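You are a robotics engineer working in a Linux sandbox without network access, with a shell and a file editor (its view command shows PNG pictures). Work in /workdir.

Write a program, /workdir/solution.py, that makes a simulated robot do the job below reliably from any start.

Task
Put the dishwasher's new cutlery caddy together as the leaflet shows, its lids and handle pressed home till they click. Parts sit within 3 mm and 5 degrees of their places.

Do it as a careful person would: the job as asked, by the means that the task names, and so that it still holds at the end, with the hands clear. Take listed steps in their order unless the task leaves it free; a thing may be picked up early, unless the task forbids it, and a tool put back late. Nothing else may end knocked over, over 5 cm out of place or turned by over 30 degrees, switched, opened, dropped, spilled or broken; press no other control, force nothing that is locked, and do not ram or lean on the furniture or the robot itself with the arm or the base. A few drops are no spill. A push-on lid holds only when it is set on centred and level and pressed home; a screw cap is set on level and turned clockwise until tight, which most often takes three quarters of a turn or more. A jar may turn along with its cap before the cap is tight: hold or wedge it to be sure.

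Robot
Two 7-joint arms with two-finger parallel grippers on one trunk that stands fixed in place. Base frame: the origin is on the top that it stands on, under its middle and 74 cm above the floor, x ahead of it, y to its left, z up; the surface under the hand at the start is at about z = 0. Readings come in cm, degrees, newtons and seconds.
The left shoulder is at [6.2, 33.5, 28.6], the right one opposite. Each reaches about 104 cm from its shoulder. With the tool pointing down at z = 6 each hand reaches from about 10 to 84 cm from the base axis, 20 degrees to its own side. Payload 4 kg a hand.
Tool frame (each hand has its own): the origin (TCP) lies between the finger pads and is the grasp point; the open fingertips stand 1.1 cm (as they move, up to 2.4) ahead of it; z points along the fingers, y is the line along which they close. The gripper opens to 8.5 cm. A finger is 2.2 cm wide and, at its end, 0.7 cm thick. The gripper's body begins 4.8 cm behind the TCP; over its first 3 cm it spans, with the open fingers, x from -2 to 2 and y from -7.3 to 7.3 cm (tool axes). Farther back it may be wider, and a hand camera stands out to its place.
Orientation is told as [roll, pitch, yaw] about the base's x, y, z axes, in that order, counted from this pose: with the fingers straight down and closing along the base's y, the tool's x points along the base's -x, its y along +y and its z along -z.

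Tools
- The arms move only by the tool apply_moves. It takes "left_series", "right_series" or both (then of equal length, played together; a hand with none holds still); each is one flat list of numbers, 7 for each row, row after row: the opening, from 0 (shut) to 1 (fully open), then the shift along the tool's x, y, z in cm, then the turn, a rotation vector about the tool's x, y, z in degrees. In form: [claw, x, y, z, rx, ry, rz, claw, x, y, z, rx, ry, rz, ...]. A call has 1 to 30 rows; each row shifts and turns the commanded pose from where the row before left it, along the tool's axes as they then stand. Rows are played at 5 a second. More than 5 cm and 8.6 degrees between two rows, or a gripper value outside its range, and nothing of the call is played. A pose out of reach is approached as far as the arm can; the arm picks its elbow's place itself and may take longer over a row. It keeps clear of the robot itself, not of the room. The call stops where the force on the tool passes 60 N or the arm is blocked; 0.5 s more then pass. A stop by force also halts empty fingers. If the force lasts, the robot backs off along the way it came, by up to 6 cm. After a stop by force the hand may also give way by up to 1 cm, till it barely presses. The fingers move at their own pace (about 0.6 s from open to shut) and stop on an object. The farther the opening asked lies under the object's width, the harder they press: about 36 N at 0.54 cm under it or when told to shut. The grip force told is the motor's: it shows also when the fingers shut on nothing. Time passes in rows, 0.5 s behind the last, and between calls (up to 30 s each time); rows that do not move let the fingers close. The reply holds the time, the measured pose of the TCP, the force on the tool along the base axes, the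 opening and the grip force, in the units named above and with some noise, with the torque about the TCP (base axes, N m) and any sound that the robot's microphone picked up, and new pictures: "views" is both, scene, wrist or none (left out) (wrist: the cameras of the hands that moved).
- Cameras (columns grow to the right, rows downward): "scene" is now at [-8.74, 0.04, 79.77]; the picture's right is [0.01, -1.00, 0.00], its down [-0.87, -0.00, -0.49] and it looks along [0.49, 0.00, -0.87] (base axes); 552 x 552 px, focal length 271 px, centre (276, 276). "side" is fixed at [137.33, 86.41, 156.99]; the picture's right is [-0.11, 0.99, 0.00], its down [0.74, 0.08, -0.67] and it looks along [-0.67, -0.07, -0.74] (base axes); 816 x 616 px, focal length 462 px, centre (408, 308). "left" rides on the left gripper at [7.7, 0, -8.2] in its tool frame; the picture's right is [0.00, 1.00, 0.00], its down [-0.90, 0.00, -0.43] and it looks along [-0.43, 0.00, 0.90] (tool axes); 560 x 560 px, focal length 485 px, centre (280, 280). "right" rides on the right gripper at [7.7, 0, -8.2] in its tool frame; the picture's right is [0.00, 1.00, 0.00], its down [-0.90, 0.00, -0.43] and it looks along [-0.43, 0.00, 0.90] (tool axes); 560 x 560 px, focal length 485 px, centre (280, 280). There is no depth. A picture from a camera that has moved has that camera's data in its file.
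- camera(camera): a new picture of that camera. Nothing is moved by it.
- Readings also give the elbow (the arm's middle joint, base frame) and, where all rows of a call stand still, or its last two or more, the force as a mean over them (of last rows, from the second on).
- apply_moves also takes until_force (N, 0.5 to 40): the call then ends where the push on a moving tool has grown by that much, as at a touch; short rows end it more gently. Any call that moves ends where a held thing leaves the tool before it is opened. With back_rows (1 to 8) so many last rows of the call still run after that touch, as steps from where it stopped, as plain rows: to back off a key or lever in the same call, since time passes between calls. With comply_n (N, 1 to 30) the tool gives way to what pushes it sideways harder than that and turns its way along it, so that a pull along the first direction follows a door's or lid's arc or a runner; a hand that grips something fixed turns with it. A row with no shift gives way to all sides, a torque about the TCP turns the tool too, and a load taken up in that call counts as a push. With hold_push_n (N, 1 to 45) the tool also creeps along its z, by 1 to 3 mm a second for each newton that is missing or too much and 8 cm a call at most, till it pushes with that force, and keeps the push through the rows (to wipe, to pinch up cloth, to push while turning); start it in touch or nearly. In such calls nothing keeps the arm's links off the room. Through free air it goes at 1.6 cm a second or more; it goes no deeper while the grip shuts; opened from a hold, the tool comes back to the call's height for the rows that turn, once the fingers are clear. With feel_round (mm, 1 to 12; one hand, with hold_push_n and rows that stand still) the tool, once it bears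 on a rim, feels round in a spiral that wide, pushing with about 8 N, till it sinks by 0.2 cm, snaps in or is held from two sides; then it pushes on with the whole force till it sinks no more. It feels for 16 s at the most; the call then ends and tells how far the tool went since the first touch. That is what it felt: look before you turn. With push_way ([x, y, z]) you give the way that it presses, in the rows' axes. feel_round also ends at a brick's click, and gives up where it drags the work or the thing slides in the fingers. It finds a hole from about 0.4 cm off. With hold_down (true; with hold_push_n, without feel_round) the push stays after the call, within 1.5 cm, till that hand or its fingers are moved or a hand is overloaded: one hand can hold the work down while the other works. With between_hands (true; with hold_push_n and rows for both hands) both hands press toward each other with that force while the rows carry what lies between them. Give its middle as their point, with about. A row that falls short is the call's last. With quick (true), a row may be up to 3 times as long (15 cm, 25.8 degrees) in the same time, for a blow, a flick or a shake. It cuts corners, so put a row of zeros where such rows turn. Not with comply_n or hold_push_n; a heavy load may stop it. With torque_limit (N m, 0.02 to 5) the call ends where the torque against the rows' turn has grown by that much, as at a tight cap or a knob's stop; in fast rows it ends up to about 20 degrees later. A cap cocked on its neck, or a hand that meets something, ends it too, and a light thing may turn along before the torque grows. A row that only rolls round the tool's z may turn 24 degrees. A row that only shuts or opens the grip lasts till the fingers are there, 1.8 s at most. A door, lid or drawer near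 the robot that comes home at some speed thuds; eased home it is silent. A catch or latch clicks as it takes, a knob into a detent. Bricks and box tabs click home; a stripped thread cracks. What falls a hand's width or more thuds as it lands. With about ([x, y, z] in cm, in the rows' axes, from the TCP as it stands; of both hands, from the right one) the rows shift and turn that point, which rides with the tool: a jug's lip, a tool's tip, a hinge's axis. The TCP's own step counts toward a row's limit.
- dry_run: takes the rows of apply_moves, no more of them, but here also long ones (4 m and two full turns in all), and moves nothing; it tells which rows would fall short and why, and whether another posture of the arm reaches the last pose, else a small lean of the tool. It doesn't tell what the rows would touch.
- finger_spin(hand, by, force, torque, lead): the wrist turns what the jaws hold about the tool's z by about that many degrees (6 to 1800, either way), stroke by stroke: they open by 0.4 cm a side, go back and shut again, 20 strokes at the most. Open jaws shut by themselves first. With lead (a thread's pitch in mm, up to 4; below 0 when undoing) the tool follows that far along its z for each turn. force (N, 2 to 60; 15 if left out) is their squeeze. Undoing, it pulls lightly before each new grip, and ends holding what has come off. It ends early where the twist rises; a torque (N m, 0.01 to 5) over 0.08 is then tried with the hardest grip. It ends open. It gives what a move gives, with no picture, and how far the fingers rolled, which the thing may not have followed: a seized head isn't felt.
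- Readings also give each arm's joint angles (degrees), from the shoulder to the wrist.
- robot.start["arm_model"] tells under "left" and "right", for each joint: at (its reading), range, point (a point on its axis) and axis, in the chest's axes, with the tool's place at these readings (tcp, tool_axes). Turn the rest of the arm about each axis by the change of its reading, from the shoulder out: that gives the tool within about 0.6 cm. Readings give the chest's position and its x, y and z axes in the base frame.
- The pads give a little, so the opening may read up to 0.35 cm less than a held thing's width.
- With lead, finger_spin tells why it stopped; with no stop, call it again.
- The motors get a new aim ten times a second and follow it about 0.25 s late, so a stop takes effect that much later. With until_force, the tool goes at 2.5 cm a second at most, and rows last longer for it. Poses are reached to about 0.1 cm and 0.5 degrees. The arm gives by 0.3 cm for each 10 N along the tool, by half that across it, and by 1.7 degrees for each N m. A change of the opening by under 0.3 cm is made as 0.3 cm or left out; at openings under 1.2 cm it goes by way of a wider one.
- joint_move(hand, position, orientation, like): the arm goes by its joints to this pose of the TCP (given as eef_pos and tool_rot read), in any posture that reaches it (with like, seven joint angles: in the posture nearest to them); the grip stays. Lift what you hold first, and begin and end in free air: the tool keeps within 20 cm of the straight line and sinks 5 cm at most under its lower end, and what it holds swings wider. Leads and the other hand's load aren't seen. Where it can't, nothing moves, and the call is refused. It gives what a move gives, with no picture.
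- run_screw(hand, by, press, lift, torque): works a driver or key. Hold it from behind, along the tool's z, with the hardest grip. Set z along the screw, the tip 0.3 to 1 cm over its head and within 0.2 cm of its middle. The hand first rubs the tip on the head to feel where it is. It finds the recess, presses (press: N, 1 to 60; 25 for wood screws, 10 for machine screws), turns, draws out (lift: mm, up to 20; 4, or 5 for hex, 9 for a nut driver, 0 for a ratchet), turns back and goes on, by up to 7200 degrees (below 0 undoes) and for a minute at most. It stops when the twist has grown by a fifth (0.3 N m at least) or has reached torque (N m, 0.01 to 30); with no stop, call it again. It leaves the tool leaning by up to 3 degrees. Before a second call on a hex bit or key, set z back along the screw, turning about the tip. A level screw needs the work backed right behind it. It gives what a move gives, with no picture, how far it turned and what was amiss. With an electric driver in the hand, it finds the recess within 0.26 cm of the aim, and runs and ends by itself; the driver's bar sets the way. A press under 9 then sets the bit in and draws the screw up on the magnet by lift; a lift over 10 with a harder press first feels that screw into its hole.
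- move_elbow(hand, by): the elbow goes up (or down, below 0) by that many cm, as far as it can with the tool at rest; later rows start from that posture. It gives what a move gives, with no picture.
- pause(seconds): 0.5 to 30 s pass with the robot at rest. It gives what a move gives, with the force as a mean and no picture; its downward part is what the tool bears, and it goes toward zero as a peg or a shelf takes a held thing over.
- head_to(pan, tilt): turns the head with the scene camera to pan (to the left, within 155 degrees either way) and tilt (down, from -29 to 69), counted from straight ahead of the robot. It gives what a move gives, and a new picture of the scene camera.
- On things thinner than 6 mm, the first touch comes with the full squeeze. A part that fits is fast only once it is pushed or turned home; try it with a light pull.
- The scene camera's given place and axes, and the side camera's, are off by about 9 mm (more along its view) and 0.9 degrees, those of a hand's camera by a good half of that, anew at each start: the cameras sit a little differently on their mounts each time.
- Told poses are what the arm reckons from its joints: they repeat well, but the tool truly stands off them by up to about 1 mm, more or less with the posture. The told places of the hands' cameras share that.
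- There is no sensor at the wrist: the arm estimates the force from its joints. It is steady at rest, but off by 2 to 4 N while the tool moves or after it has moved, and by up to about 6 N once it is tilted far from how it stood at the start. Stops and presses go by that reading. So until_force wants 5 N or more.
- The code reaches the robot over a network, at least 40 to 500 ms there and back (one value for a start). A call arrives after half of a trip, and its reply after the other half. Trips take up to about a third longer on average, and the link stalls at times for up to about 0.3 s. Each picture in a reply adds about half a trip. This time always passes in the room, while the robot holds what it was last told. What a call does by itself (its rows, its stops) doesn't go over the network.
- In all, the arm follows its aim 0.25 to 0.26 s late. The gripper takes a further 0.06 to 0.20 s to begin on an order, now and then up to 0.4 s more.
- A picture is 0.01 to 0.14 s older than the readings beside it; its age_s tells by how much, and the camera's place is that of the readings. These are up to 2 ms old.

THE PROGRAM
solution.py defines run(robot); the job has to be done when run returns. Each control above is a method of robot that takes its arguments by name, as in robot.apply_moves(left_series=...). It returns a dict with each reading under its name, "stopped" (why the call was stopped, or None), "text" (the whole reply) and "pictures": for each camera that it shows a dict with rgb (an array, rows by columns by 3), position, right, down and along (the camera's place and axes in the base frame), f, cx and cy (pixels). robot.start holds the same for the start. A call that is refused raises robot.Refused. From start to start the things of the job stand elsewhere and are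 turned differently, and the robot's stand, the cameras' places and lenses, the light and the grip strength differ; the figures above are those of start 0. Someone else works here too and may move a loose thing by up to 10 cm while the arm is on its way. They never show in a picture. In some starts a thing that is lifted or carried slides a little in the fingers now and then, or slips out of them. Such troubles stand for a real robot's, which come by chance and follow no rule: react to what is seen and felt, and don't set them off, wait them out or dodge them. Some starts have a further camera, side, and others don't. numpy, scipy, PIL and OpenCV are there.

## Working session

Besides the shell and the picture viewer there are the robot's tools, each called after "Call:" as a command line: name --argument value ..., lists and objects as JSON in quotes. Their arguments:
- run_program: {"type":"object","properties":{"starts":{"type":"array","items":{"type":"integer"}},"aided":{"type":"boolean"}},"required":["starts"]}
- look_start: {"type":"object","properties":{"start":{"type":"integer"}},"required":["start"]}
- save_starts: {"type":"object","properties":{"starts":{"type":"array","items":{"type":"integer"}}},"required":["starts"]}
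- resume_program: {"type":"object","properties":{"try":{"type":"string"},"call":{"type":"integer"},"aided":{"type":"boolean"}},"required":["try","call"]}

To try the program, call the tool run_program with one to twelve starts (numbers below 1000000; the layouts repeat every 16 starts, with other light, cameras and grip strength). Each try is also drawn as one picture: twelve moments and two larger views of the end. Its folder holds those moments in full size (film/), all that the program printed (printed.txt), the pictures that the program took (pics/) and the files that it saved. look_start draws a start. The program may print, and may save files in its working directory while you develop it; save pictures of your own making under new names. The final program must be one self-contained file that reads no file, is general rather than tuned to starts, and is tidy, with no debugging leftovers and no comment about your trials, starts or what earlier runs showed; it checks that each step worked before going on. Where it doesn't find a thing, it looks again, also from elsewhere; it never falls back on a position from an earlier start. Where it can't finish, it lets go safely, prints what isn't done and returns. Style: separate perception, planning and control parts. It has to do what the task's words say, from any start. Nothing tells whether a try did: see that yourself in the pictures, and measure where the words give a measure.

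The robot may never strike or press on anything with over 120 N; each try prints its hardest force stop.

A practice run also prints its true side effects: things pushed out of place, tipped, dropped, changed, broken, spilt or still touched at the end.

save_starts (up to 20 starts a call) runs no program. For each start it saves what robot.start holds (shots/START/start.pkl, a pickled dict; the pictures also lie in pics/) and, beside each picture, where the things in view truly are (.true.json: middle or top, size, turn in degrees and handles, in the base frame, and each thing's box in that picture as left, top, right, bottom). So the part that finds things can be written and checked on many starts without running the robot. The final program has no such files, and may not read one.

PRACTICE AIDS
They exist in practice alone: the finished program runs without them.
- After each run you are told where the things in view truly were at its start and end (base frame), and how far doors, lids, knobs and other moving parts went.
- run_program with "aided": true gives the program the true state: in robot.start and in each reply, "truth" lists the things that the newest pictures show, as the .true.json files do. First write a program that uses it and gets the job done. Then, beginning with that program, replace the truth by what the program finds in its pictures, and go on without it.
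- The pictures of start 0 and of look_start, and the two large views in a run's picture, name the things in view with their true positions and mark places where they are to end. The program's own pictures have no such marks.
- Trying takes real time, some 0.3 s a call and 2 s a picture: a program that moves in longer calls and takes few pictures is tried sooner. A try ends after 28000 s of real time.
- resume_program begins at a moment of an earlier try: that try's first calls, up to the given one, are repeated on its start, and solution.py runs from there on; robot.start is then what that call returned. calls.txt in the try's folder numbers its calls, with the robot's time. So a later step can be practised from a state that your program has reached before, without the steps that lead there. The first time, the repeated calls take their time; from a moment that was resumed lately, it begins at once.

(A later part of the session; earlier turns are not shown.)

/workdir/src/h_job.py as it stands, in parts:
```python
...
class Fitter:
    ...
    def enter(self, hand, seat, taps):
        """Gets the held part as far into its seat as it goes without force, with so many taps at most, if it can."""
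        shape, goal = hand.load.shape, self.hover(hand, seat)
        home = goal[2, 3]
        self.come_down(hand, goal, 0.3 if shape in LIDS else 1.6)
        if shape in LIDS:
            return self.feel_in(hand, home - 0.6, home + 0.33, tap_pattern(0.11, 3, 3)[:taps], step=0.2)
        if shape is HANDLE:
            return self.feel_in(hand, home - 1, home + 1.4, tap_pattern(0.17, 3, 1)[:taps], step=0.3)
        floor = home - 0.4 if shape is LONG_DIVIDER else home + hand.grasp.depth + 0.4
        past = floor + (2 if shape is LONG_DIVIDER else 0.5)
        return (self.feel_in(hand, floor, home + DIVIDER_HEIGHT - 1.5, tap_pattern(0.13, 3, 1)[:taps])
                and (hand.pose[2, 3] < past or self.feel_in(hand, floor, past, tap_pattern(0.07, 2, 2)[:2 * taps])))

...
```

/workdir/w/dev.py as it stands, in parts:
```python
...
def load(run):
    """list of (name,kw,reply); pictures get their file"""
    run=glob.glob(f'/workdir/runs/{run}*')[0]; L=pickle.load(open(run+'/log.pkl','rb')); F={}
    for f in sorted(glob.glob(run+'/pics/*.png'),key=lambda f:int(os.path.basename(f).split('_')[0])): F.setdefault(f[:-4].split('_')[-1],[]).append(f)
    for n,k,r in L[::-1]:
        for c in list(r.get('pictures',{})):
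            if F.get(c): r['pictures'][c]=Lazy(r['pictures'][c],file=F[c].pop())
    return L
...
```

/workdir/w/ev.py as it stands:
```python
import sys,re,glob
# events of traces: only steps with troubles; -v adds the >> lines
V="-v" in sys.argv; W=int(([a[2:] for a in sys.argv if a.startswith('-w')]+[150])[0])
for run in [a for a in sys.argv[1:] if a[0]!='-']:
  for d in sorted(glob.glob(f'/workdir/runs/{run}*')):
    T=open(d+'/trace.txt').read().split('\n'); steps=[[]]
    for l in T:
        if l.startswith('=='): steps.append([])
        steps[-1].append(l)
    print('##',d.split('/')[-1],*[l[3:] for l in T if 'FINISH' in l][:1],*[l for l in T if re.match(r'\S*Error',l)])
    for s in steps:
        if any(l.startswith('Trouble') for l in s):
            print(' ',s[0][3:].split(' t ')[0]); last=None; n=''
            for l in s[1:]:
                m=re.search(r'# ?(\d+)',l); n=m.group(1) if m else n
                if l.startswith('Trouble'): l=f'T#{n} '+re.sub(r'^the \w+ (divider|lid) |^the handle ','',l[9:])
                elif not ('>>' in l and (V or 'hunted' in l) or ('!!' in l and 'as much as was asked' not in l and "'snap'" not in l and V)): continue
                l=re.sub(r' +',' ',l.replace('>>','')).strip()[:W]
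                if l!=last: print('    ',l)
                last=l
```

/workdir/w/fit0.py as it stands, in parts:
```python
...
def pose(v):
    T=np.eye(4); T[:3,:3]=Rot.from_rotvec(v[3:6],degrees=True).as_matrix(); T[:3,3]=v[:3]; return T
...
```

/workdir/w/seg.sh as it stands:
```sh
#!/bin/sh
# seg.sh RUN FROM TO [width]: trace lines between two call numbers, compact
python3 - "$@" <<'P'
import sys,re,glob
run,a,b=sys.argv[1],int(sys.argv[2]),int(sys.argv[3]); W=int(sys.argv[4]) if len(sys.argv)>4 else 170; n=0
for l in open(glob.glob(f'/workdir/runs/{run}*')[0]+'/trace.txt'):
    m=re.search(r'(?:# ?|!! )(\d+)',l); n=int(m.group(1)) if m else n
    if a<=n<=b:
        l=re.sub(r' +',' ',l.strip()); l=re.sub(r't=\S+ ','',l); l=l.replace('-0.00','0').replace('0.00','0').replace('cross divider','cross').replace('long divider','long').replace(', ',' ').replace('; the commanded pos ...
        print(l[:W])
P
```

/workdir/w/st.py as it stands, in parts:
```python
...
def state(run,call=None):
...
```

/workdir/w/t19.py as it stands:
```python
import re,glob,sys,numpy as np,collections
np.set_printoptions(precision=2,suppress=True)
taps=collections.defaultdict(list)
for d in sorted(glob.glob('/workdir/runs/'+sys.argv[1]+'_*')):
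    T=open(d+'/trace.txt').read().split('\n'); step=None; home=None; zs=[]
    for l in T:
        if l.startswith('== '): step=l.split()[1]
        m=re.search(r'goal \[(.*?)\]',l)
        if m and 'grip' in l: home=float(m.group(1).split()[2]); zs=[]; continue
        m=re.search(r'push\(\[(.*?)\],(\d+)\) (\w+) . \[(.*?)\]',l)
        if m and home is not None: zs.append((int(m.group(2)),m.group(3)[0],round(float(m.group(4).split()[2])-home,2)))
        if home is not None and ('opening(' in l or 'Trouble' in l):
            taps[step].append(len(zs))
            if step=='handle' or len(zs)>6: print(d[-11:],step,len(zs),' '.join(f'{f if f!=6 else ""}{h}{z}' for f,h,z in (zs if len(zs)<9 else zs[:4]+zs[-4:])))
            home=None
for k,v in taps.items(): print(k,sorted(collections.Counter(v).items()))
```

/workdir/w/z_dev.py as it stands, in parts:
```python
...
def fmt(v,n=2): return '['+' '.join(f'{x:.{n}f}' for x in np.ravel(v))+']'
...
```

Call:
run_program --starts '[56,57,58,59,60,61,62,64]' --aided true

```text
start 56: the program ran to its end; ended at 640 s after 325 calls; force stops 0; side effects: none; picture: runs/038_start56/film.png
truly, at the start (base frame, cm): long divider middle [37.8, -28.0, 5.3], turned -90.0 degrees; cross divider middle [26.5, -28.8, 5.3], turned -90.0 degrees; cross divider middle [26.5, -19.3, 5.3], turned -90.0 degrees; cross divider middle [26.5, -37.8, 5.3], turned -90.0 degrees; blue grid lid middle [31.8, 38.6, 2.0], turned -78.0 degrees; blue grid lid middle [20.1, 36.4, 2.0], turned 6.0 degrees; blue grid lid middle [40.2, 37.6, 2.0], turned -170.0 degrees; blue grid lid middle [35.0, 20.9, 2.0], turned -117.0 degrees; orange grid lid middle [22.7, 2.5, 2.0], turned -90.0 degrees; orange grid lid middle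 [25.4, -11.8, 2.0], turned 81.0 degrees; caddy handle middle [45.0, -26.0, 5.9], turned -90.0 degrees; cutlery caddy shell middle [36.0, 0.0, 5.6], turned -90.0 degrees; caddy leaflet middle [60.1, 8.1, 13.3], turned -90.0 degrees; brown parts board middle [33.5, 0.0, 1.5], turned -90.0 degrees
truly, at the end (base frame, cm): long divider middle [35.7, 0.0, 5.7], turned -90.0 degrees; cross divider middle [35.7, 5.9, 5.7], turned -91.0 degrees; cross divider middle [35.7, 0.0, 5.7], turned -91.0 degrees; cross divider middle [35.6, -5.9, 5.7], turned -90.0 degrees; blue grid lid middle [32.8, 3.0, 10.9], turned -91.0 degrees; blue grid lid middle [32.8, -2.9, 10.9], turned -91.0 degrees; blue grid lid middle [38.6, 2.9, 10.9], turned -91.0 degrees; blue grid lid middle [38.6, -3.0, 10.9], turned -90.0 degrees; orange grid lid middle [32.9, 8.9, 10.9], turned 90.0 degrees; orange grid lid middle [38.5, -8.9, 10.9], turned 90.0 degrees; caddy handle middle [35.7, 0.0, 12.9], turned -90.0 degrees; teal t-shirt middle [31.1, -56.7, 3.2], its own corners (two of the hem, then the upper outer ends) [[31.5, -64.6, 0.1], [30.7, -57.4, 0.1], [40.9, -51.8, 0.1], [23.4, -62.2, 0.1]], the middle of its top edge [33.3, -48.3, 0.5], 21% lying open
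calls 325 real 836 cpu 60

start 57: the program ran to its end; ended at 653 s after 310 calls; force stops 0; side effects: none; picture: runs/038_start57/film.png
truly, at the start (base frame, cm): long divider middle [37.8, -28.0, 5.3], turned -90.0 degrees; cross divider middle [26.5, -28.8, 5.3], turned -90.0 degrees; cross divider middle [26.5, -19.3, 5.3], turned -90.0 degrees; cross divider middle [26.5, -37.8, 5.3], turned -90.0 degrees; blue grid lid middle [32.0, 34.5, 2.0], turned -90.0 degrees; blue grid lid middle [18.6, 38.0, 1.9], turned 82.0 degrees; blue grid lid middle [40.5, 41.5, 1.9], turned 166.0 degrees; blue grid lid middle [40.8, 28.5, 2.0], turned -113.0 degrees; orange grid lid middle [24.5, 10.2, 2.0], turned 134.0 degrees; orange grid lid middle [13.5, -12.2, 1.2], turned 13.0 degrees; caddy handle middle [45.0, -26.0, 5.9], turned -90.0 degrees; cutlery caddy shell middle [36.0, 0.0, 5.6], turned -90.0 degrees; brown parts board middle [33.5, 0.0, 1.5], turned -90.0 degrees; caddy leaflet middle [60.0, -1.3, 13.3], turned -89.0 degrees
truly, at the end (base frame, cm): long divider middle [36.0, 0.1, 5.7], turned -90.0 degrees; cross divider middle [36.1, 6.0, 5.7], turned -90.0 degrees; cross divider middle [36.0, 0.1, 5.7], turned -90.0 degrees; cross divider middle [36.0, -5.8, 5.7], turned -90.0 degrees; blue grid lid middle [39.0, 3.0, 10.9], turned -90.0 degrees; blue grid lid middle [33.1, -2.9, 10.9], turned 90.0 degrees; blue grid lid middle [33.2, 3.0, 10.9], turned 90.0 degrees; blue grid lid middle [38.9, -2.9, 10.9], turned -90.0 degrees; orange grid lid middle [38.9, -8.8, 10.9], turned -90.0 degrees; orange grid lid middle [33.2, 8.9, 10.9], turned 90.0 degrees; caddy handle middle [36.0, 0.0, 12.9], turned -90.0 degrees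; teal t-shirt middle [31.1, -56.7, 3.2], its own corners (two of the hem, then the upper outer ends) [[31.5, -64.6, 0.1], [30.7, -57.4, 0.1], [40.9, -51.8, 0.1], [23.4, -62.2, 0.1]], the middle of its top edge [33.3, -48.3, 0.5], 21% lying open
calls 310 real 876 cpu 72

start 58: the program ran to its end; ended at 692 s after 298 calls; force stops 0; side effects: none; picture: runs/038_start58/film.png
truly, at the start (base frame, cm): long divider middle [37.8, -38.0, 5.3], turned -90.0 degrees; cross divider middle [26.5, -38.8, 5.3], turned -90.0 degrees; cross divider middle [26.5, -29.3, 5.3], turned -90.0 degrees; cross divider middle [26.5, -47.8, 5.3], turned -90.0 degrees; blue grid lid middle [32.2, 30.4, 2.0], turned 160.0 degrees; blue grid lid middle [23.1, 31.8, 1.8], turned -69.0 degrees; blue grid lid middle [41.0, 24.5, 2.0], turned -90.0 degrees; blue grid lid middle [36.2, 14.8, 2.0], turned 8.0 degrees; orange grid lid middle [24.6, -3.9, 2.0], turned 115.0 degrees; orange grid lid middle [16.4, -14.9, 1.6], turned -177.0 degrees; caddy handle middle [45.0, -36.0, 5.9], turned -90.0 degrees; caddy leaflet middle [60.3, -9.7, 13.3], turned -90.0 degrees; cutlery caddy shell middle [36.0, -10.0, 5.6], turned -90.0 degrees; brown parts board middle [33.5, -10.0, 1.5], turned -90.0 degrees
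truly, at the end (base frame, cm): long divider middle [35.9, -9.9, 5.7], turned 90.0 degrees; cross divider middle [35.9, -4.1, 5.7], turned -90.0 degrees; cross divider middle [36.0, -9.9, 5.7], turned -90.0 degrees; cross divider middle [35.9, -15.9, 5.7], turned -90.0 degrees; blue grid lid middle [33.1, -12.9, 10.9], turned 90.0 degrees; blue grid lid middle [33.1, -7.0, 10.9], turned -90.0 degrees; blue grid lid middle [38.9, -7.0, 10.9], turned -90.0 degrees; blue grid lid middle [38.9, -12.9, 10.9], turned 90.0 degrees; orange grid lid middle [38.9, -18.8, 10.9], turned 90.0 degrees; orange grid lid middle [33.0, -1.1, 10.9], turned -90.0 degrees; caddy handle middle [36.0, -9.9, 12.9], turned 90.0 degrees; teal t-shirt middle [31.1, -66.7, 3.2], its own corners (two of the hem, then the upper outer ends) [[31.5, -74.6, 0.1], [30.7, -67.4, 0.1], [40.9, -61.8, 0.1], [23.4, -72.2, 0.1]], the middle of its top edge [33.3, -58.3, 0.5], 21% lying open
calls 298 real 897 cpu 55

start 59: the program ran to its end; ended at 675 s after 331 calls; force stops 0; side effects: none; picture: runs/038_start59/film.png
truly, at the start (base frame, cm): long divider middle [37.8, -38.0, 5.3], turned -90.0 degrees; cross divider middle [26.5, -38.8, 5.3], turned -90.0 degrees; cross divider middle [26.5, -29.3, 5.3], turned -90.0 degrees; cross divider middle [26.5, -47.8, 5.3], turned -90.0 degrees; blue grid lid middle [31.3, 28.2, 2.0], turned -16.0 degrees; blue grid lid middle [17.5, 30.4, 1.7], turned 17.0 degrees; blue grid lid middle [42.5, 29.9, 2.0], turned -157.0 degrees; blue grid lid middle [35.5, 9.6, 2.0], turned -117.0 degrees; orange grid lid middle [22.5, 0.8, 2.0], turned -122.0 degrees; orange grid lid middle [25.2, -22.5, 2.0], turned 70.0 degrees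; caddy handle middle [45.0, -36.0, 5.9], turned -90.0 degrees; caddy leaflet middle [59.5, -10.0, 13.3], turned -90.0 degrees; cutlery caddy shell middle [36.0, -10.0, 5.6], turned -90.0 degrees; brown parts board middle [33.5, -10.0, 1.5], turned -90.0 degrees
truly, at the end (base frame, cm): long divider middle [36.0, -10.1, 5.7], turned 90.0 degrees; cross divider middle [35.9, -4.2, 5.7], turned -90.0 degrees; cross divider middle [35.9, -10.1, 5.7], turned -90.0 degrees; cross divider middle [36.0, -16.0, 5.7], turned -90.0 degrees; blue grid lid middle [38.9, -7.1, 10.9], turned -90.0 degrees; blue grid lid middle [33.1, -7.1, 10.9], turned 90.0 degrees; blue grid lid middle [33.1, -13.0, 10.9], turned -90.0 degrees; blue grid lid middle [38.9, -13.0, 10.9], turned -90.0 degrees; orange grid lid middle [33.0, -1.2, 10.9], turned -89.0 degrees; orange grid lid middle [39.0, -18.9, 10.9], turned 90.0 degrees; caddy handle middle [36.0, -10.1, 12.9], turned 90.0 degrees; teal t-shirt middle [31.1, -66.7, 3.2], its own corners (two of the hem, then the upper outer ends) [[31.5, -74.6, 0.1], [30.7, -67.4, 0.1], [40.9, -61.8, 0.1], [23.4, -72.2, 0.1]], the middle of its top edge [33.3, -58.3, 0.5], 21% lying open
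calls 331 real 900 cpu 73

start 60: the program ran to its end; ended at 681 s after 298 calls; force stops 0; side effects: none; picture: runs/038_start60/film.png
truly, at the start (base frame, cm): long divider middle [37.8, -28.0, 5.3], turned -90.0 degrees; cross divider middle [26.5, -28.8, 5.3], turned -90.0 degrees; cross divider middle [26.5, -19.3, 5.3], turned -90.0 degrees; cross divider middle [26.5, -37.8, 5.3], turned -90.0 degrees; blue grid lid middle [38.2, 41.9, 1.8], turned -110.0 degrees; blue grid lid middle [19.1, 37.7, 2.0], turned -80.0 degrees; blue grid lid middle [40.7, 31.7, 2.0], turned -11.0 degrees; blue grid lid middle [34.1, 18.9, 2.0], turned -84.0 degrees; orange grid lid middle [20.8, 4.0, 2.0], turned 43.0 degrees; orange grid lid middle [14.5, -18.1, 1.2], turned 97.0 degrees; caddy handle middle [45.0, -26.0, 5.9], turned -90.0 degrees; caddy leaflet middle [59.5, 0.0, 13.3], turned -90.0 degrees; cutlery caddy shell middle [36.0, 0.0, 5.6], turned -90.0 degrees; brown parts board middle [33.5, 0.0, 1.5], turned -90.0 degrees
truly, at the end (base frame, cm): long divider middle [36.0, 0.0, 5.7], turned -90.0 degrees; cross divider middle [36.0, 5.9, 5.7], turned -90.0 degrees; cross divider middle [35.9, 0.0, 5.7], turned -90.0 degrees; cross divider middle [36.0, -5.9, 5.7], turned -90.0 degrees; blue grid lid middle [33.0, 2.9, 10.9], turned -90.0 degrees; blue grid lid middle [33.1, -3.0, 10.9], turned -90.0 degrees; blue grid lid middle [38.8, 3.0, 10.9], turned -90.0 degrees; blue grid lid middle [38.9, -2.9, 10.9], turned -90.0 degrees; orange grid lid middle [38.9, -8.8, 10.9], turned 90.0 degrees; orange grid lid middle [33.0, 8.8, 10.9], turned 90.0 degrees; caddy handle middle [36.0, 0.0, 12.9], turned -90.0 degrees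; teal t-shirt middle [31.1, -56.7, 3.2], its own corners (two of the hem, then the upper outer ends) [[31.5, -64.6, 0.1], [30.7, -57.4, 0.1], [40.9, -51.8, 0.1], [23.4, -62.2, 0.1]], the middle of its top edge [33.3, -48.3, 0.5], 21% lying open
calls 298 real 893 cpu 57

start 61: the program ran to its end; ended at 624 s after 298 calls; force stops 0; side effects: none; picture: runs/038_start61/film.png
truly, at the start (base frame, cm): long divider middle [37.8, -38.0, 5.3], turned -90.0 degrees; cross divider middle [26.5, -38.8, 5.3], turned -90.0 degrees; cross divider middle [26.5, -29.3, 5.3], turned -90.0 degrees; cross divider middle [26.5, -47.8, 5.3], turned -90.0 degrees; blue grid lid middle [30.6, 31.5, 1.9], turned 167.0 degrees; blue grid lid middle [18.2, 30.0, 1.6], turned -107.0 degrees; blue grid lid middle [39.3, 26.4, 2.0], turned -166.0 degrees; blue grid lid middle [34.1, 14.3, 2.0], turned -106.0 degrees; orange grid lid middle [24.8, -6.1, 2.0], turned 87.0 degrees; orange grid lid middle [12.9, -22.0, 1.2], turned -22.0 degrees; caddy handle middle [45.0, -36.0, 5.9], turned -90.0 degrees; caddy leaflet middle [59.5, -10.0, 13.3], turned -90.0 degrees; cutlery caddy shell middle [36.0, -10.0, 5.6], turned -90.0 degrees; brown parts board middle [33.5, -10.0, 1.5], turned -90.0 degrees
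truly, at the end (base frame, cm): long divider middle [36.1, -10.0, 5.7], turned 89.0 degrees; cross divider middle [36.2, -4.1, 5.7], turned -91.0 degrees; cross divider middle [36.2, -10.0, 5.7], turned -91.0 degrees; cross divider middle [36.0, -15.9, 5.7], turned -91.0 degrees; blue grid lid middle [33.2, -12.9, 10.9], turned 89.0 degrees; blue grid lid middle [33.3, -7.0, 10.9], turned -91.0 degrees; blue grid lid middle [39.1, -7.1, 10.9], turned -91.0 degrees; blue grid lid middle [39.0, -13.0, 10.9], turned -91.0 degrees; orange grid lid middle [38.9, -18.9, 10.9], turned 89.0 degrees; orange grid lid middle [33.4, -1.1, 10.9], turned -91.0 degrees; caddy handle middle [36.1, -10.0, 12.9], turned 89.0 degrees; teal t-shirt middle [31.1, -66.7, 3.2], its own corners (two of the hem, then the upper outer ends) [[31.5, -74.6, 0.1], [30.7, -67.4, 0.1], [40.9, -61.8, 0.1], [23.4, -72.2, 0.1]], the middle of its top edge [33.3, -58.3, 0.5], 21% lying open
calls 298 real 814 cpu 57

start 62: the program ran to its end; ended at 587 s after 302 calls; force stops 0; side effects: none; picture: runs/038_start62/film.png
truly, at the start (base frame, cm): long divider middle [37.8, -23.0, 5.3], turned -90.0 degrees; cross divider middle [26.5, -23.8, 5.3], turned -90.0 degrees; cross divider middle [26.5, -14.3, 5.3], turned -90.0 degrees; cross divider middle [26.5, -32.8, 5.3], turned -90.0 degrees; blue grid lid middle [32.0, 36.5, 2.0], turned 130.0 degrees; blue grid lid middle [20.5, 44.0, 2.0], turned 41.0 degrees; blue grid lid middle [41.0, 39.5, 2.0], turned -90.0 degrees; blue grid lid middle [34.9, 25.3, 2.0], turned -117.0 degrees; orange grid lid middle [23.2, 10.5, 2.0], turned 149.0 degrees; orange grid lid middle [22.5, -7.8, 2.0], turned -20.0 degrees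; caddy handle middle [45.0, -21.0, 5.9], turned -90.0 degrees; caddy leaflet middle [60.5, -0.9, 13.3], turned -90.0 degrees; cutlery caddy shell middle [36.0, 5.0, 5.6], turned -90.0 degrees; brown parts board middle [33.5, 5.0, 1.5], turned -90.0 degrees
truly, at the end (base frame, cm): long divider middle [36.0, 5.0, 5.7], turned -90.0 degrees; cross divider middle [36.1, 10.9, 5.7], turned -90.0 degrees; cross divider middle [36.0, 5.0, 5.7], turned -90.0 degrees; cross divider middle [36.0, -0.9, 5.7], turned -90.0 degrees; blue grid lid middle [38.9, 7.9, 10.9], turned 90.0 degrees; blue grid lid middle [33.1, 7.9, 10.9], turned -90.0 degrees; blue grid lid middle [33.1, 2.0, 10.9], turned -90.0 degrees; blue grid lid middle [38.9, 2.0, 10.9], turned -91.0 degrees; orange grid lid middle [33.1, 13.8, 10.9], turned -90.0 degrees; orange grid lid middle [38.8, -3.9, 10.9], turned -90.0 degrees; caddy handle middle [36.0, 5.0, 12.9], turned -90.0 degrees; teal t-shirt middle [31.1, -51.7, 3.2], its own corners (two of the hem, then the upper outer ends) [[31.5, -59.6, 0.1], [30.7, -52.4, 0.1], [40.9, -46.8, 0.1], [23.4, -57.2, 0.1]], the middle of its top edge [33.3, -43.3, 0.5], 21% lying open
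calls 302 real 802 cpu 52

start 64: the program ran to its end; ended at 683 s after 294 calls; force stops 0; side effects: none; picture: runs/038_start64/film.png
truly, at the start (base frame, cm): long divider middle [37.8, -28.0, 5.3], turned -90.0 degrees; cross divider middle [26.5, -28.8, 5.3], turned -90.0 degrees; cross divider middle [26.5, -19.3, 5.3], turned -90.0 degrees; cross divider middle [26.5, -37.8, 5.3], turned -90.0 degrees; blue grid lid middle [31.2, 39.0, 2.0], turned -116.0 degrees; blue grid lid middle [22.2, 38.3, 2.0], turned 87.0 degrees; blue grid lid middle [41.0, 34.5, 2.0], turned -90.0 degrees; blue grid lid middle [35.3, 25.0, 2.0], turned 65.0 degrees; orange grid lid middle [20.4, 9.7, 2.0], turned -73.0 degrees; orange grid lid middle [22.3, -10.5, 2.0], turned 41.0 degrees; caddy handle middle [45.0, -26.0, 5.9], turned -90.0 degrees; caddy leaflet middle [59.5, 0.0, 13.3], turned -90.0 degrees; cutlery caddy shell middle [36.0, 0.0, 5.6], turned -90.0 degrees; brown parts board middle [33.5, 0.0, 1.5], turned -90.0 degrees
truly, at the end (base frame, cm): long divider middle [35.8, -0.1, 5.7], turned -90.0 degrees; cross divider middle [35.8, 5.8, 5.7], turned -90.0 degrees; cross divider middle [35.8, -0.1, 5.7], turned -90.0 degrees; cross divider middle [35.9, -6.0, 5.7], turned -90.0 degrees; blue grid lid middle [32.9, -3.0, 10.9], turned -90.0 degrees; blue grid lid middle [32.9, 2.9, 10.9], turned 90.0 degrees; blue grid lid middle [38.7, 2.9, 10.9], turned -90.0 degrees; blue grid lid middle [38.7, -3.0, 10.9], turned 90.0 degrees; orange grid lid middle [32.9, 8.8, 10.9], turned -90.0 degrees; orange grid lid middle [38.8, -8.9, 10.9], turned -90.0 degrees; caddy handle middle [35.8, -0.1, 12.9], turned -90.0 degrees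; teal t-shirt middle [31.1, -56.7, 3.2], its own corners (two of the hem, then the upper outer ends) [[31.5, -64.6, 0.1], [30.7, -57.4, 0.1], [40.9, -51.8, 0.1], [23.4, -62.2, 0.1]], the middle of its top edge [33.3, -48.3, 0.5], 21% lying open
calls 294 real 886 cpu 56
```

```bash
cd /workdir; python3 w/ev.py 038; python3 w/t19.py 038; grep -c "not entered" runs/038*/trace.txt
```

```text
## 038_start56 FINISH 11 of 11
  blue lid [-2.90 -2.95 0.30] # 180
     T#180 the right arm did not get to its goal (out of reach)
  blue lid [-2.90 2.95 0.30] # 217
     T#227 slipped out of the fingers
     hunted # 233 upright mid[31.78 38.53 1.99] h10 t3 | true [31.8, 38.5, 2.0] yaw -80.0 tilt 0
## 038_start57 FINISH 11 of 11
## 038_start58 FINISH 11 of 11
  blue lid [2.90 2.95 0.30] # 158
     T#166 slipped out of the fingers
     hunted # 173 upright mid[42.52 18.48 1.89] h-1 t1 | true [42.5, 18.4, 2.0] yaw -91.0 tilt 0
## 038_start59 FINISH 11 of 11
  blue lid [2.90 -2.95 0.30] # 137
     T#141 has moved
     hunted # 149 upright mid[30.70 15.30 1.78] h-27 t1 | true [30.7, 15.2, 2.0] yaw -117.0 tilt 0
## 038_start60 FINISH 11 of 11
## 038_start61 FINISH 11 of 11
## 038_start62 FINISH 11 of 11
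## 038_start64 FINISH 11 of 11
038_start56 handle 3 f4.04 H1.12 25H1.03
038_start57 handle 3 f4.07 H0.11 25H-0.01
038_start58 handle 3 f4.17 H0.08 25H-0.03
038_start59 handle 3 f4.04 H0.15 25H0.03
038_start60 handle 3 f4.07 H0.1 25H-0.04
038_start61 handle 5 f4.1 H2.15 H2.44 H0.03 25H-0.13
038_start62 handle 3 f4.11 H0.06 25H-0.06
038_start64 handle 3 f4.0 H0.05 25H-0.04
long [(2, 8)]
cross [(2, 20), (3, 1), (5, 1), (6, 2)]
blue [(3, 31), (4, 1)]
orange [(3, 15), (4, 1)]
handle [(3, 7), (5, 1)]
runs/038_start56/trace.txt:0
runs/038_start57/trace.txt:0
runs/038_start58/trace.txt:0
runs/038_start59/trace.txt:0
runs/038_start60/trace.txt:0
runs/038_start61/trace.txt:0
runs/038_start62/trace.txt:0
runs/038_start64/trace.txt:0
```

```bash
cd /workdir; sed -i 's/home - 1, home + 1.4,/home - 1, home + 1.7,/' src/h_job.py; w/seg.sh 038_start56 172 192 210; cat > w/e.py <<'E'
exec(open('/workdir/w/st.py').read())
L=load('038_start56')
for k in range(177,184):
    n,kw,r=L[k]; print(k,n,len(list(kw.values())[-1])//7 if n!='joint_move' else '',r.get('right_eef_pos'),r.get('right_tool_rot'),r.get('right_joint angles'),r.get('left_eef_pos'),[ (a,str(b)[:200]) for a,b in r.items() if 'reach' in a or 'short' in a])
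E
python3 w/e.py
```

```text
#172 push([0 0 -2.63],6) free l [39.13 2.95 14.01] rot[0.2 -6.1 179.8] F[-0.1 0.3 -1.5] o=0.48 | true [38.9 2.9 11.7] yaw -90.0 tilt 0 rel [0.02 0.04 2.32]
#173 centre err[-0.03 0.05] rot[-0.1 -0.1 0.2] l [39.11 3.06 14.03] rot[0.2 -6.1 179.8] F[0.5 0.2 -1.1] o=0.48 | true [38.9 3.0 11.7] yaw -90.0 tilt 0 rel [0.04 0.05 2.34]
#174 push([0 0 -1.43],6) HIT l [39.11 3.03 13.28] rot[0.2 -6.1 179.8] F[-0.6 0.3 -0.5] o=0.48 | true [38.9 3.0 11.0] yaw -90.0 tilt 0 rel [0.03 0.02 2.29]
!! 175 360.4 stopped in row 10 (left hand): the force on the tool changed by as much as was asked; the commanded pose now lies on the row's line as far along as the tool got {'heard': 'snap'}
#175 push([0 0 -4.00],25) HIT l [39.09 3.03 13.17] rot[0.1 -6.0 179.8] F[-0.6 0.4 -0.1] o=0.48 | true [38.9 3.0 10.9] yaw -90.0 tilt 0 rel [0.05 0.03 2.28]
#177 opening(2.0) l [39.12 3.03 13.17] rot[0.1 -6.2 179.8] F[1.1 -0.5 -0.9] o=2.0
#178 lift(5.0) l [39.12 3.07 18.18] rot[0.2 -6.1 179.8] F[0.4 -0.6 -1.6] o=2.0
#180 refine shell 0.94/397 at[35.95 0.10 10.32] h-0.1 t0.0
#180 fit[seated] blue lid 0.98/142 d[0.02 0.01 -0.08 -0.05 0.01 -0.12] at[38.88 3.05 10.54]
== blue lid [-2.90 -2.95 0.30] # 180 t 369.3 real 493
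-- work # 180
!! 186 389.2 None {'right hand out of reach approached as far as the arm can': 'row 16 (row 16: the arm would meet the other arm; short by 3.4 cm and 0.0 degrees)'}
!! refused 187 joint_move it found no way there; nothing moved
Trouble: the right arm did not get to its goal (out of reach)
-- review # 187
#190 refine shell 0.95/365 at[36.01 0.08 10.28] h-0.0 t0.0
-- work # 190
?? dry 191 r 22 row 19 20 21 22 (row 19: the arm would meet the other arm; short by 18.0 cm and 0.0 degrees; another postur
untwist right [82.8 18.6 19.2 90.5 19.7 73.5 -97.5]
177 apply_moves 1 [27.7, -79.69, 29.9] [-0.2, -0.2, 180.0] [-46.0, 31.1, 34.5, 70.0, -17.0, 84.1, 78.3] [39.12, 3.03, 13.17] []
178 apply_moves 4 [27.7, -79.69, 29.9] [-0.2, -0.2, 180.0] [-46.0, 31.1, 34.5, 70.0, -17.0, 84.1, 78.3] [39.12, 3.07, 18.18] []
179 dry_run 21 None None None None [('every row is in reach', '')]
180 apply_moves 25 [27.7, -79.69, 29.9] [-0.2, -0.2, 180.0] [-46.0, 31.1, 34.5, 70.0, -16.9, 84.1, 78.3] [37.91, 2.8, 30.59] []
181 dry_run 20 None None None None [('every row is in reach', '')]
182 apply_moves 30 [27.7, -79.69, 29.9] [-0.2, -0.2, 180.0] [-46.0, 31.1, 34.4, 70.0, -16.9, 84.1, 78.3] [38.66, 72.17, 30.66] []
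183 apply_moves 7 [27.71, -79.68, 29.9] [-0.2, -0.2, 180.0] [-46.0, 31.1, 34.4, 70.0, -16.9, 84.0, 78.2] [27.92, 79.54, 30.02] []
```

```bash
cd /workdir; cat > w/e.py <<'E'
exec(open('/workdir/w/st.py').read())
L=load('038_start56'); _,hands,b,st=state('038_start56',180)
print([ (p.shape.name,fmt(p.pose[:3,3],1)) for p in b.loose])
for k in range(183,204):
    n,kw,r=L[k]; print(k,n,list(kw)[:2],r.get('right_eef_pos'),r.get('right_tool_rot'),r.get('right_joint angles'),r.get('left_eef_pos'),r.get('left_elbow'),[ (str(b)[:100]) for a,b in r.items() if 'out of reach' in a or 'short' in a])
E
python3 w/e.py | cut -c1-260; w/seg.sh 038_start56 191 217 150 | grep -v "fit\[" | head -30
```

```text
[('blue lid', '[31.8 38.7 1.6]'), ('blue lid', '[20.1 36.5 1.6]'), ('orange lid', '[22.7 2.5 1.5]'), ('orange lid', '[25.4 -11.8 1.5]'), ('handle', '[44.9 -25.9 11.0]')]
183 apply_moves ['views', 'left_series'] [27.71, -79.68, 29.9] [-0.2, -0.2, 180.0] [-46.0, 31.1, 34.4, 70.0, -16.9, 84.0, 78.2] [27.92, 79.54, 30.02] [17.5, 50.29, 65.2] []
184 dry_run ['right_series'] None None None None None []
185 apply_moves ['views', 'right_series'] [51.88, 13.44, 33.14] [-0.4, 8.7, -106.3] [45.8, 46.3, 10.2, 32.7, -12.6, 94.3, 32.8] [27.99, 79.51, 30.06] [17.5, 50.2, 65.2] []
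186 apply_moves ['views', 'right_series'] [20.18, 35.91, 31.98] [-0.3, 11.8, -83.8] [77.3, 54.9, 6.0, 17.3, -9.6, 96.9, 19.9] [27.97, 79.52, 30.06] [17.48, 50.3, 65.22] ['row 16 (row 16: the arm would meet the other arm; short by 3.4 cm and 0.0 degrees)']
187 joint_move ['hand', 'position'] None None None None None []
188 apply_moves ['views', 'right_series'] [20.19, 35.9, 32.01] [-0.2, 11.8, -83.8] [77.3, 54.9, 6.0, 17.3, -9.6, 96.9, 19.9] [27.97, 79.52, 30.06] [17.48, 50.3, 65.22] []
189 dry_run ['right_series'] None None None None None []
190 apply_moves ['views', 'right_series'] [33.02, 1.39, 30.49] [0.1, 24.8, 153.0] [104.1, 23.0, 51.0, 91.1, 7.3, 70.9, -85.2] [27.99, 79.5, 30.06] [17.52, 50.19, 65.19] []
191 dry_run ['right_series'] None None None None None ['row 19, 20, 21, 22 (row 19: the arm would meet the other arm; short by 18.0 cm and 0.0 degrees; anot']
192 dry_run ['right_series'] None None None None None ['row 19, 20, 21, 22 (row 19: the arm would meet the other arm; short by 18.0 cm and 0.0 degrees; anot']
193 joint_move ['hand', 'position'] [33.05, 1.4, 30.46] [0.0, 24.9, 153.0] [82.8, 18.6, 19.2, 90.5, 19.7, 73.5, -97.5] [27.98, 79.51, 30.06] [17.51, 50.32, 65.19] []
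194 dry_run ['right_series'] None None None None None ['row 19, 20, 21, 22 (row 19: the arm would meet the other arm; short by 18.0 cm and 0.0 degrees; anot']
195 dry_run ['right_series'] None None None None None ['row 19, 20, 21, 22 (row 19: the arm would meet the other arm; short by 17.9 cm and 0.0 degrees; anot']
196 dry_run ['right_series'] None None None None None ['row 16, 17, 18, 19 (row 16: joint 4 at its end (1 is at the shoulder); short by 1.2 cm and 6.0 degre']
197 dry_run ['right_series'] None None None None None ['row 17, 18, 19 (row 17: joint 4 at its end (1 is at the shoulder); short by 1.6 cm and 5.0 degrees; ']
198 dry_run ['right_series'] None None None None None []
199 apply_moves ['views', 'right_series'] [20.24, 34.69, 14.19] [-0.2, 17.7, -83.7] [66.4, 50.3, -18.9, 64.7, 10.9, 50.2, 13.9] [27.99, 79.51, 30.06] [17.51, 50.32, 65.19] []
200 apply_moves ['views', 'right_series'] [20.19, 35.71, 8.24] [0.2, 17.5, -83.6] [67.6, 55.6, -17.5, 65.1, 12.1, 44.5, 13.3] [27.99, 79.51, 30.06] [17.51, 50.32, 65.19] []
201 apply_moves ['views', 'right_series'] [20.15, 35.73, 6.78] [0.7, 18.3, -83.5] [67.7, 56.1, -17.1, 67.2, 12.6, 40.9, 12.8] [27.99, 79.51, 30.06] [17.51, 50.32, 65.19] []
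202 apply_moves ['views', 'right_series'] [20.08, 35.74, 4.4] [0.7, 18.2, -83.5] [68.0, 58.0, -16.6, 67.8, 13.0, 38.5, 12.6] [27.98, 79.51, 30.06] [17.51, 50.32, 65.19] []
203 apply_moves ['views', 'right_series'] [20.27, 35.78, 4.44] [0.7, 18.3, -83.5] [67.8, 58.1, -16.7, 67.7, 13.0, 38.5, 12.8] [27.98, 79.51, 30.06] [17.51, 50.32, 65.19] []
#199 refine blue lid 0.97/230 at[20.15 36.46 1.60] h-83.6 t0.6
#199 take right grasp[0.6 -0.0 2.8] z[-0.3 0.0 -1.0] w0.5 d1.3 sk0.0 FINAL at[20 36 4] dir[-0.0 0.3 -1.0]
#202 push([0 0 -2.30],8) free r [20.10 35.81 4.43] rot[0.7 18.2 -83.5] F[-0.6 -0.9 1.1] o=1.96
#204 centre err[-0.01 0.02] rot[-0.0 -0.0 0.2] r [20.17 35.82 4.43] rot[0.7 18.3 -83.5] F[-0.1 -0.4 0.1] o=1.96
#205 opening(0.0) r [20.18 35.82 4.43] rot[0.7 18.3 -83.5] F[-0.3 -0.6 0.2] o=0.48
#206 lift(4.0) r [20.13 35.84 8.53] rot[0.7 18.3 -83.5] F[0.0 0.2 -0.9] o=0.48 | true [20.1 36.4 6.0] yaw 6.0 tilt 0 rel [-0.27 0 2.58]
#208 held blue lid 0.91/59 d[0 -0.02 -0.02 -0.05 0.61 -0.11]
#208 hover r [32.44 -2.87 16.90] rot[-0.1 17.8 -180.0] F[-0.8 0.6 1.0] o=0.48 | true [33.0 -2.9 14.4] yaw -90.0 tilt 1 rel [-0.24 0.04 2.55]
grip [-0.27 -0.02 2.86 27.19 0.04 -177.82] [78.2 17.6 22.4 118.9 14.3 35.7 -68.2] goal [32.51 -2.89 13.39]
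#210 push([0 0 -2.72],6) free r [32.47 -2.89 14.17] rot[-0.1 17.4 -180.0] F[0.0 -2.0 1.3] o=0.48 | true [33.0 -2.9 11.7] yaw -90.0 tilt 1 rel [-0.24 0
#210 centre err[-0.03 0.01] rot[0.1 0.0 0.1] r [32.47 -2.89 14.17] rot[-0.1 17.4 -180.0] F[0.0 -2.0 1.3] o=0.48 | true [33.0 -2.9 11.7] yaw -90.0 tilt
#211 push([0 0 -1.35],6) HIT r [32.45 -2.86 13.50] rot[-0.2 17.8 -180.0] F[0.0 -0.1 1.7] o=0.48 | true [33.0 -2.9 11.0] yaw -90.0 tilt 1 rel [-0.25 0.
!! 212 425.2 stopped in row 9 (right hand): the force on the tool changed by as much as was asked; the commanded pose now lies on the row's line as fa
#212 push([0 0 -4.00],25) HIT r [32.48 -2.90 13.39] rot[-0.2 18.0 179.9] F[-0.5 -0.7 2.8] o=0.48 | true [33.0 -2.9 10.9] yaw -90.0 tilt 0 rel [-0.28 0
#214 opening(2.0) r [32.45 -2.88 13.37] rot[-0.2 17.5 179.9] F[0.1 -0.6 0.9] o=2.0
#215 lift(5.0) r [32.49 -2.85 18.37] rot[-0.2 17.5 179.9] F[-0.7 0.1 -1.8] o=2.0
#217 refine shell 0.92/384 at[35.93 0.08 10.29] h-0.1 t0.0
== blue lid [-2.90 2.95 0.30] # 217 t 431.1 real 574
-- work # 217
```

```bash
cd /workdir; awk 'length>120 {print FILENAME":"FNR": "$0}' src/*.py; python3 -m pyflakes --version; python3 -m flake8 --version; python3 -m pylint --version
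```

```text
src/b_models.py:231:     model = replace(pattern, outline=shape.outline.through(plate), solids=[grid, TAB, *skirt], screens=shape.screens + skirt)
src/c_perception.py:79:     """The offset along each normal to the best edge within reach at which a colour rises, and how clear that edge is."""
src/c_perception.py:254:             moved = cv2.warpPerspective(detail, warp, detail.shape[1::-1], flags=cv2.INTER_LINEAR | cv2.WARP_INVERSE_MAP)
src/c_perception.py:305:             return Box.spanning((np.array([0, height]) - face[2, 3]) / face[2, 0], ys - face[1, 3], (-20, 0)).moved(face)
src/c_perception.py:335:             alongs = np.arange(min(first + bar.half[0], last - bar.half[0]) - 1, max(first + bar.half[0], last - bar.half[0]) + 1, 0.3)
src/d_grasps.py:91:         middle = frame((0, 0, -rise), (90, 0, 0)) @ from_axes(turn * closing, face * UP, mouth + closing * width / 2 + 0.83 * outward)
src/e_planning.py:137:     elbow = shoulder + UPPER_ARM * np.array([np.sin(upper) * np.cos(bearing), np.sin(upper) * np.sin(bearing), np.cos(upper)])
src/e_planning.py:225:     for spin, tip in itertools.product(range(-135, 136, 15), [*range(-60, -10, 10), *range(-10, 25, 5), *range(25, 90, 10)]):
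src/e_planning.py:236:         return ((tip - lean) / 20) ** 2 + (0 if turn is None else ((spin - turn) / 25) ** 2) if -10 <= tip <= 25 else np.inf
src/e_planning.py:253:     """The wish for a free view down on a part's broad side, not against a backdrop and not from where other eyes were."""
src/e_planning.py:280:     onward = placing(hand.shoulder, seat, inverse(grasp.pose))[1] if grasp.final else 6 + opposition(grasp.pose[:3, 2], -UP)
src/e_planning.py:314:     sideways = [unit((np.cos(angle), np.sin(angle), rise)) for angle in np.arange(8) * np.pi / 4 for rise in (2, 0.8, 0.3)]
src/e_planning.py:334:             cost = strain(giver.shoulder, pose @ held.pose) + risk + 3 * max(0, 0.8 - abs(SHOWN @ pose[:3, :3] @ normal))
src/g_scout.py:63:         """Learns how a hand's camera sits from five views of the shell. The second hand is made to agree with the first."""
src/g_scout.py:147:         """Adds views from close beside a first one, and looks in them for a part in any pose. Returns it with the views."""
src/h_job.py:33:         if sighting.support < look.support - DOUBT or angle_between(turned_like(sighting.pose, part.pose), part.pose) > 20:
src/h_job.py:50:         way = way_out(hand.pose, hand_boxes(hand.opening) + part.moved(inverse(hand.pose)).boxes(), self.bench.obstacles())
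src/h_job.py:114:         if not -leeway < hand.opening - grasp.width < (grasp.opening if grasp.skew else leeway + 0.2 * (not part.upright)):
python3.13: No module named pyflakes
python3.13: No module named flake8
python3.13: No module named pylint
```

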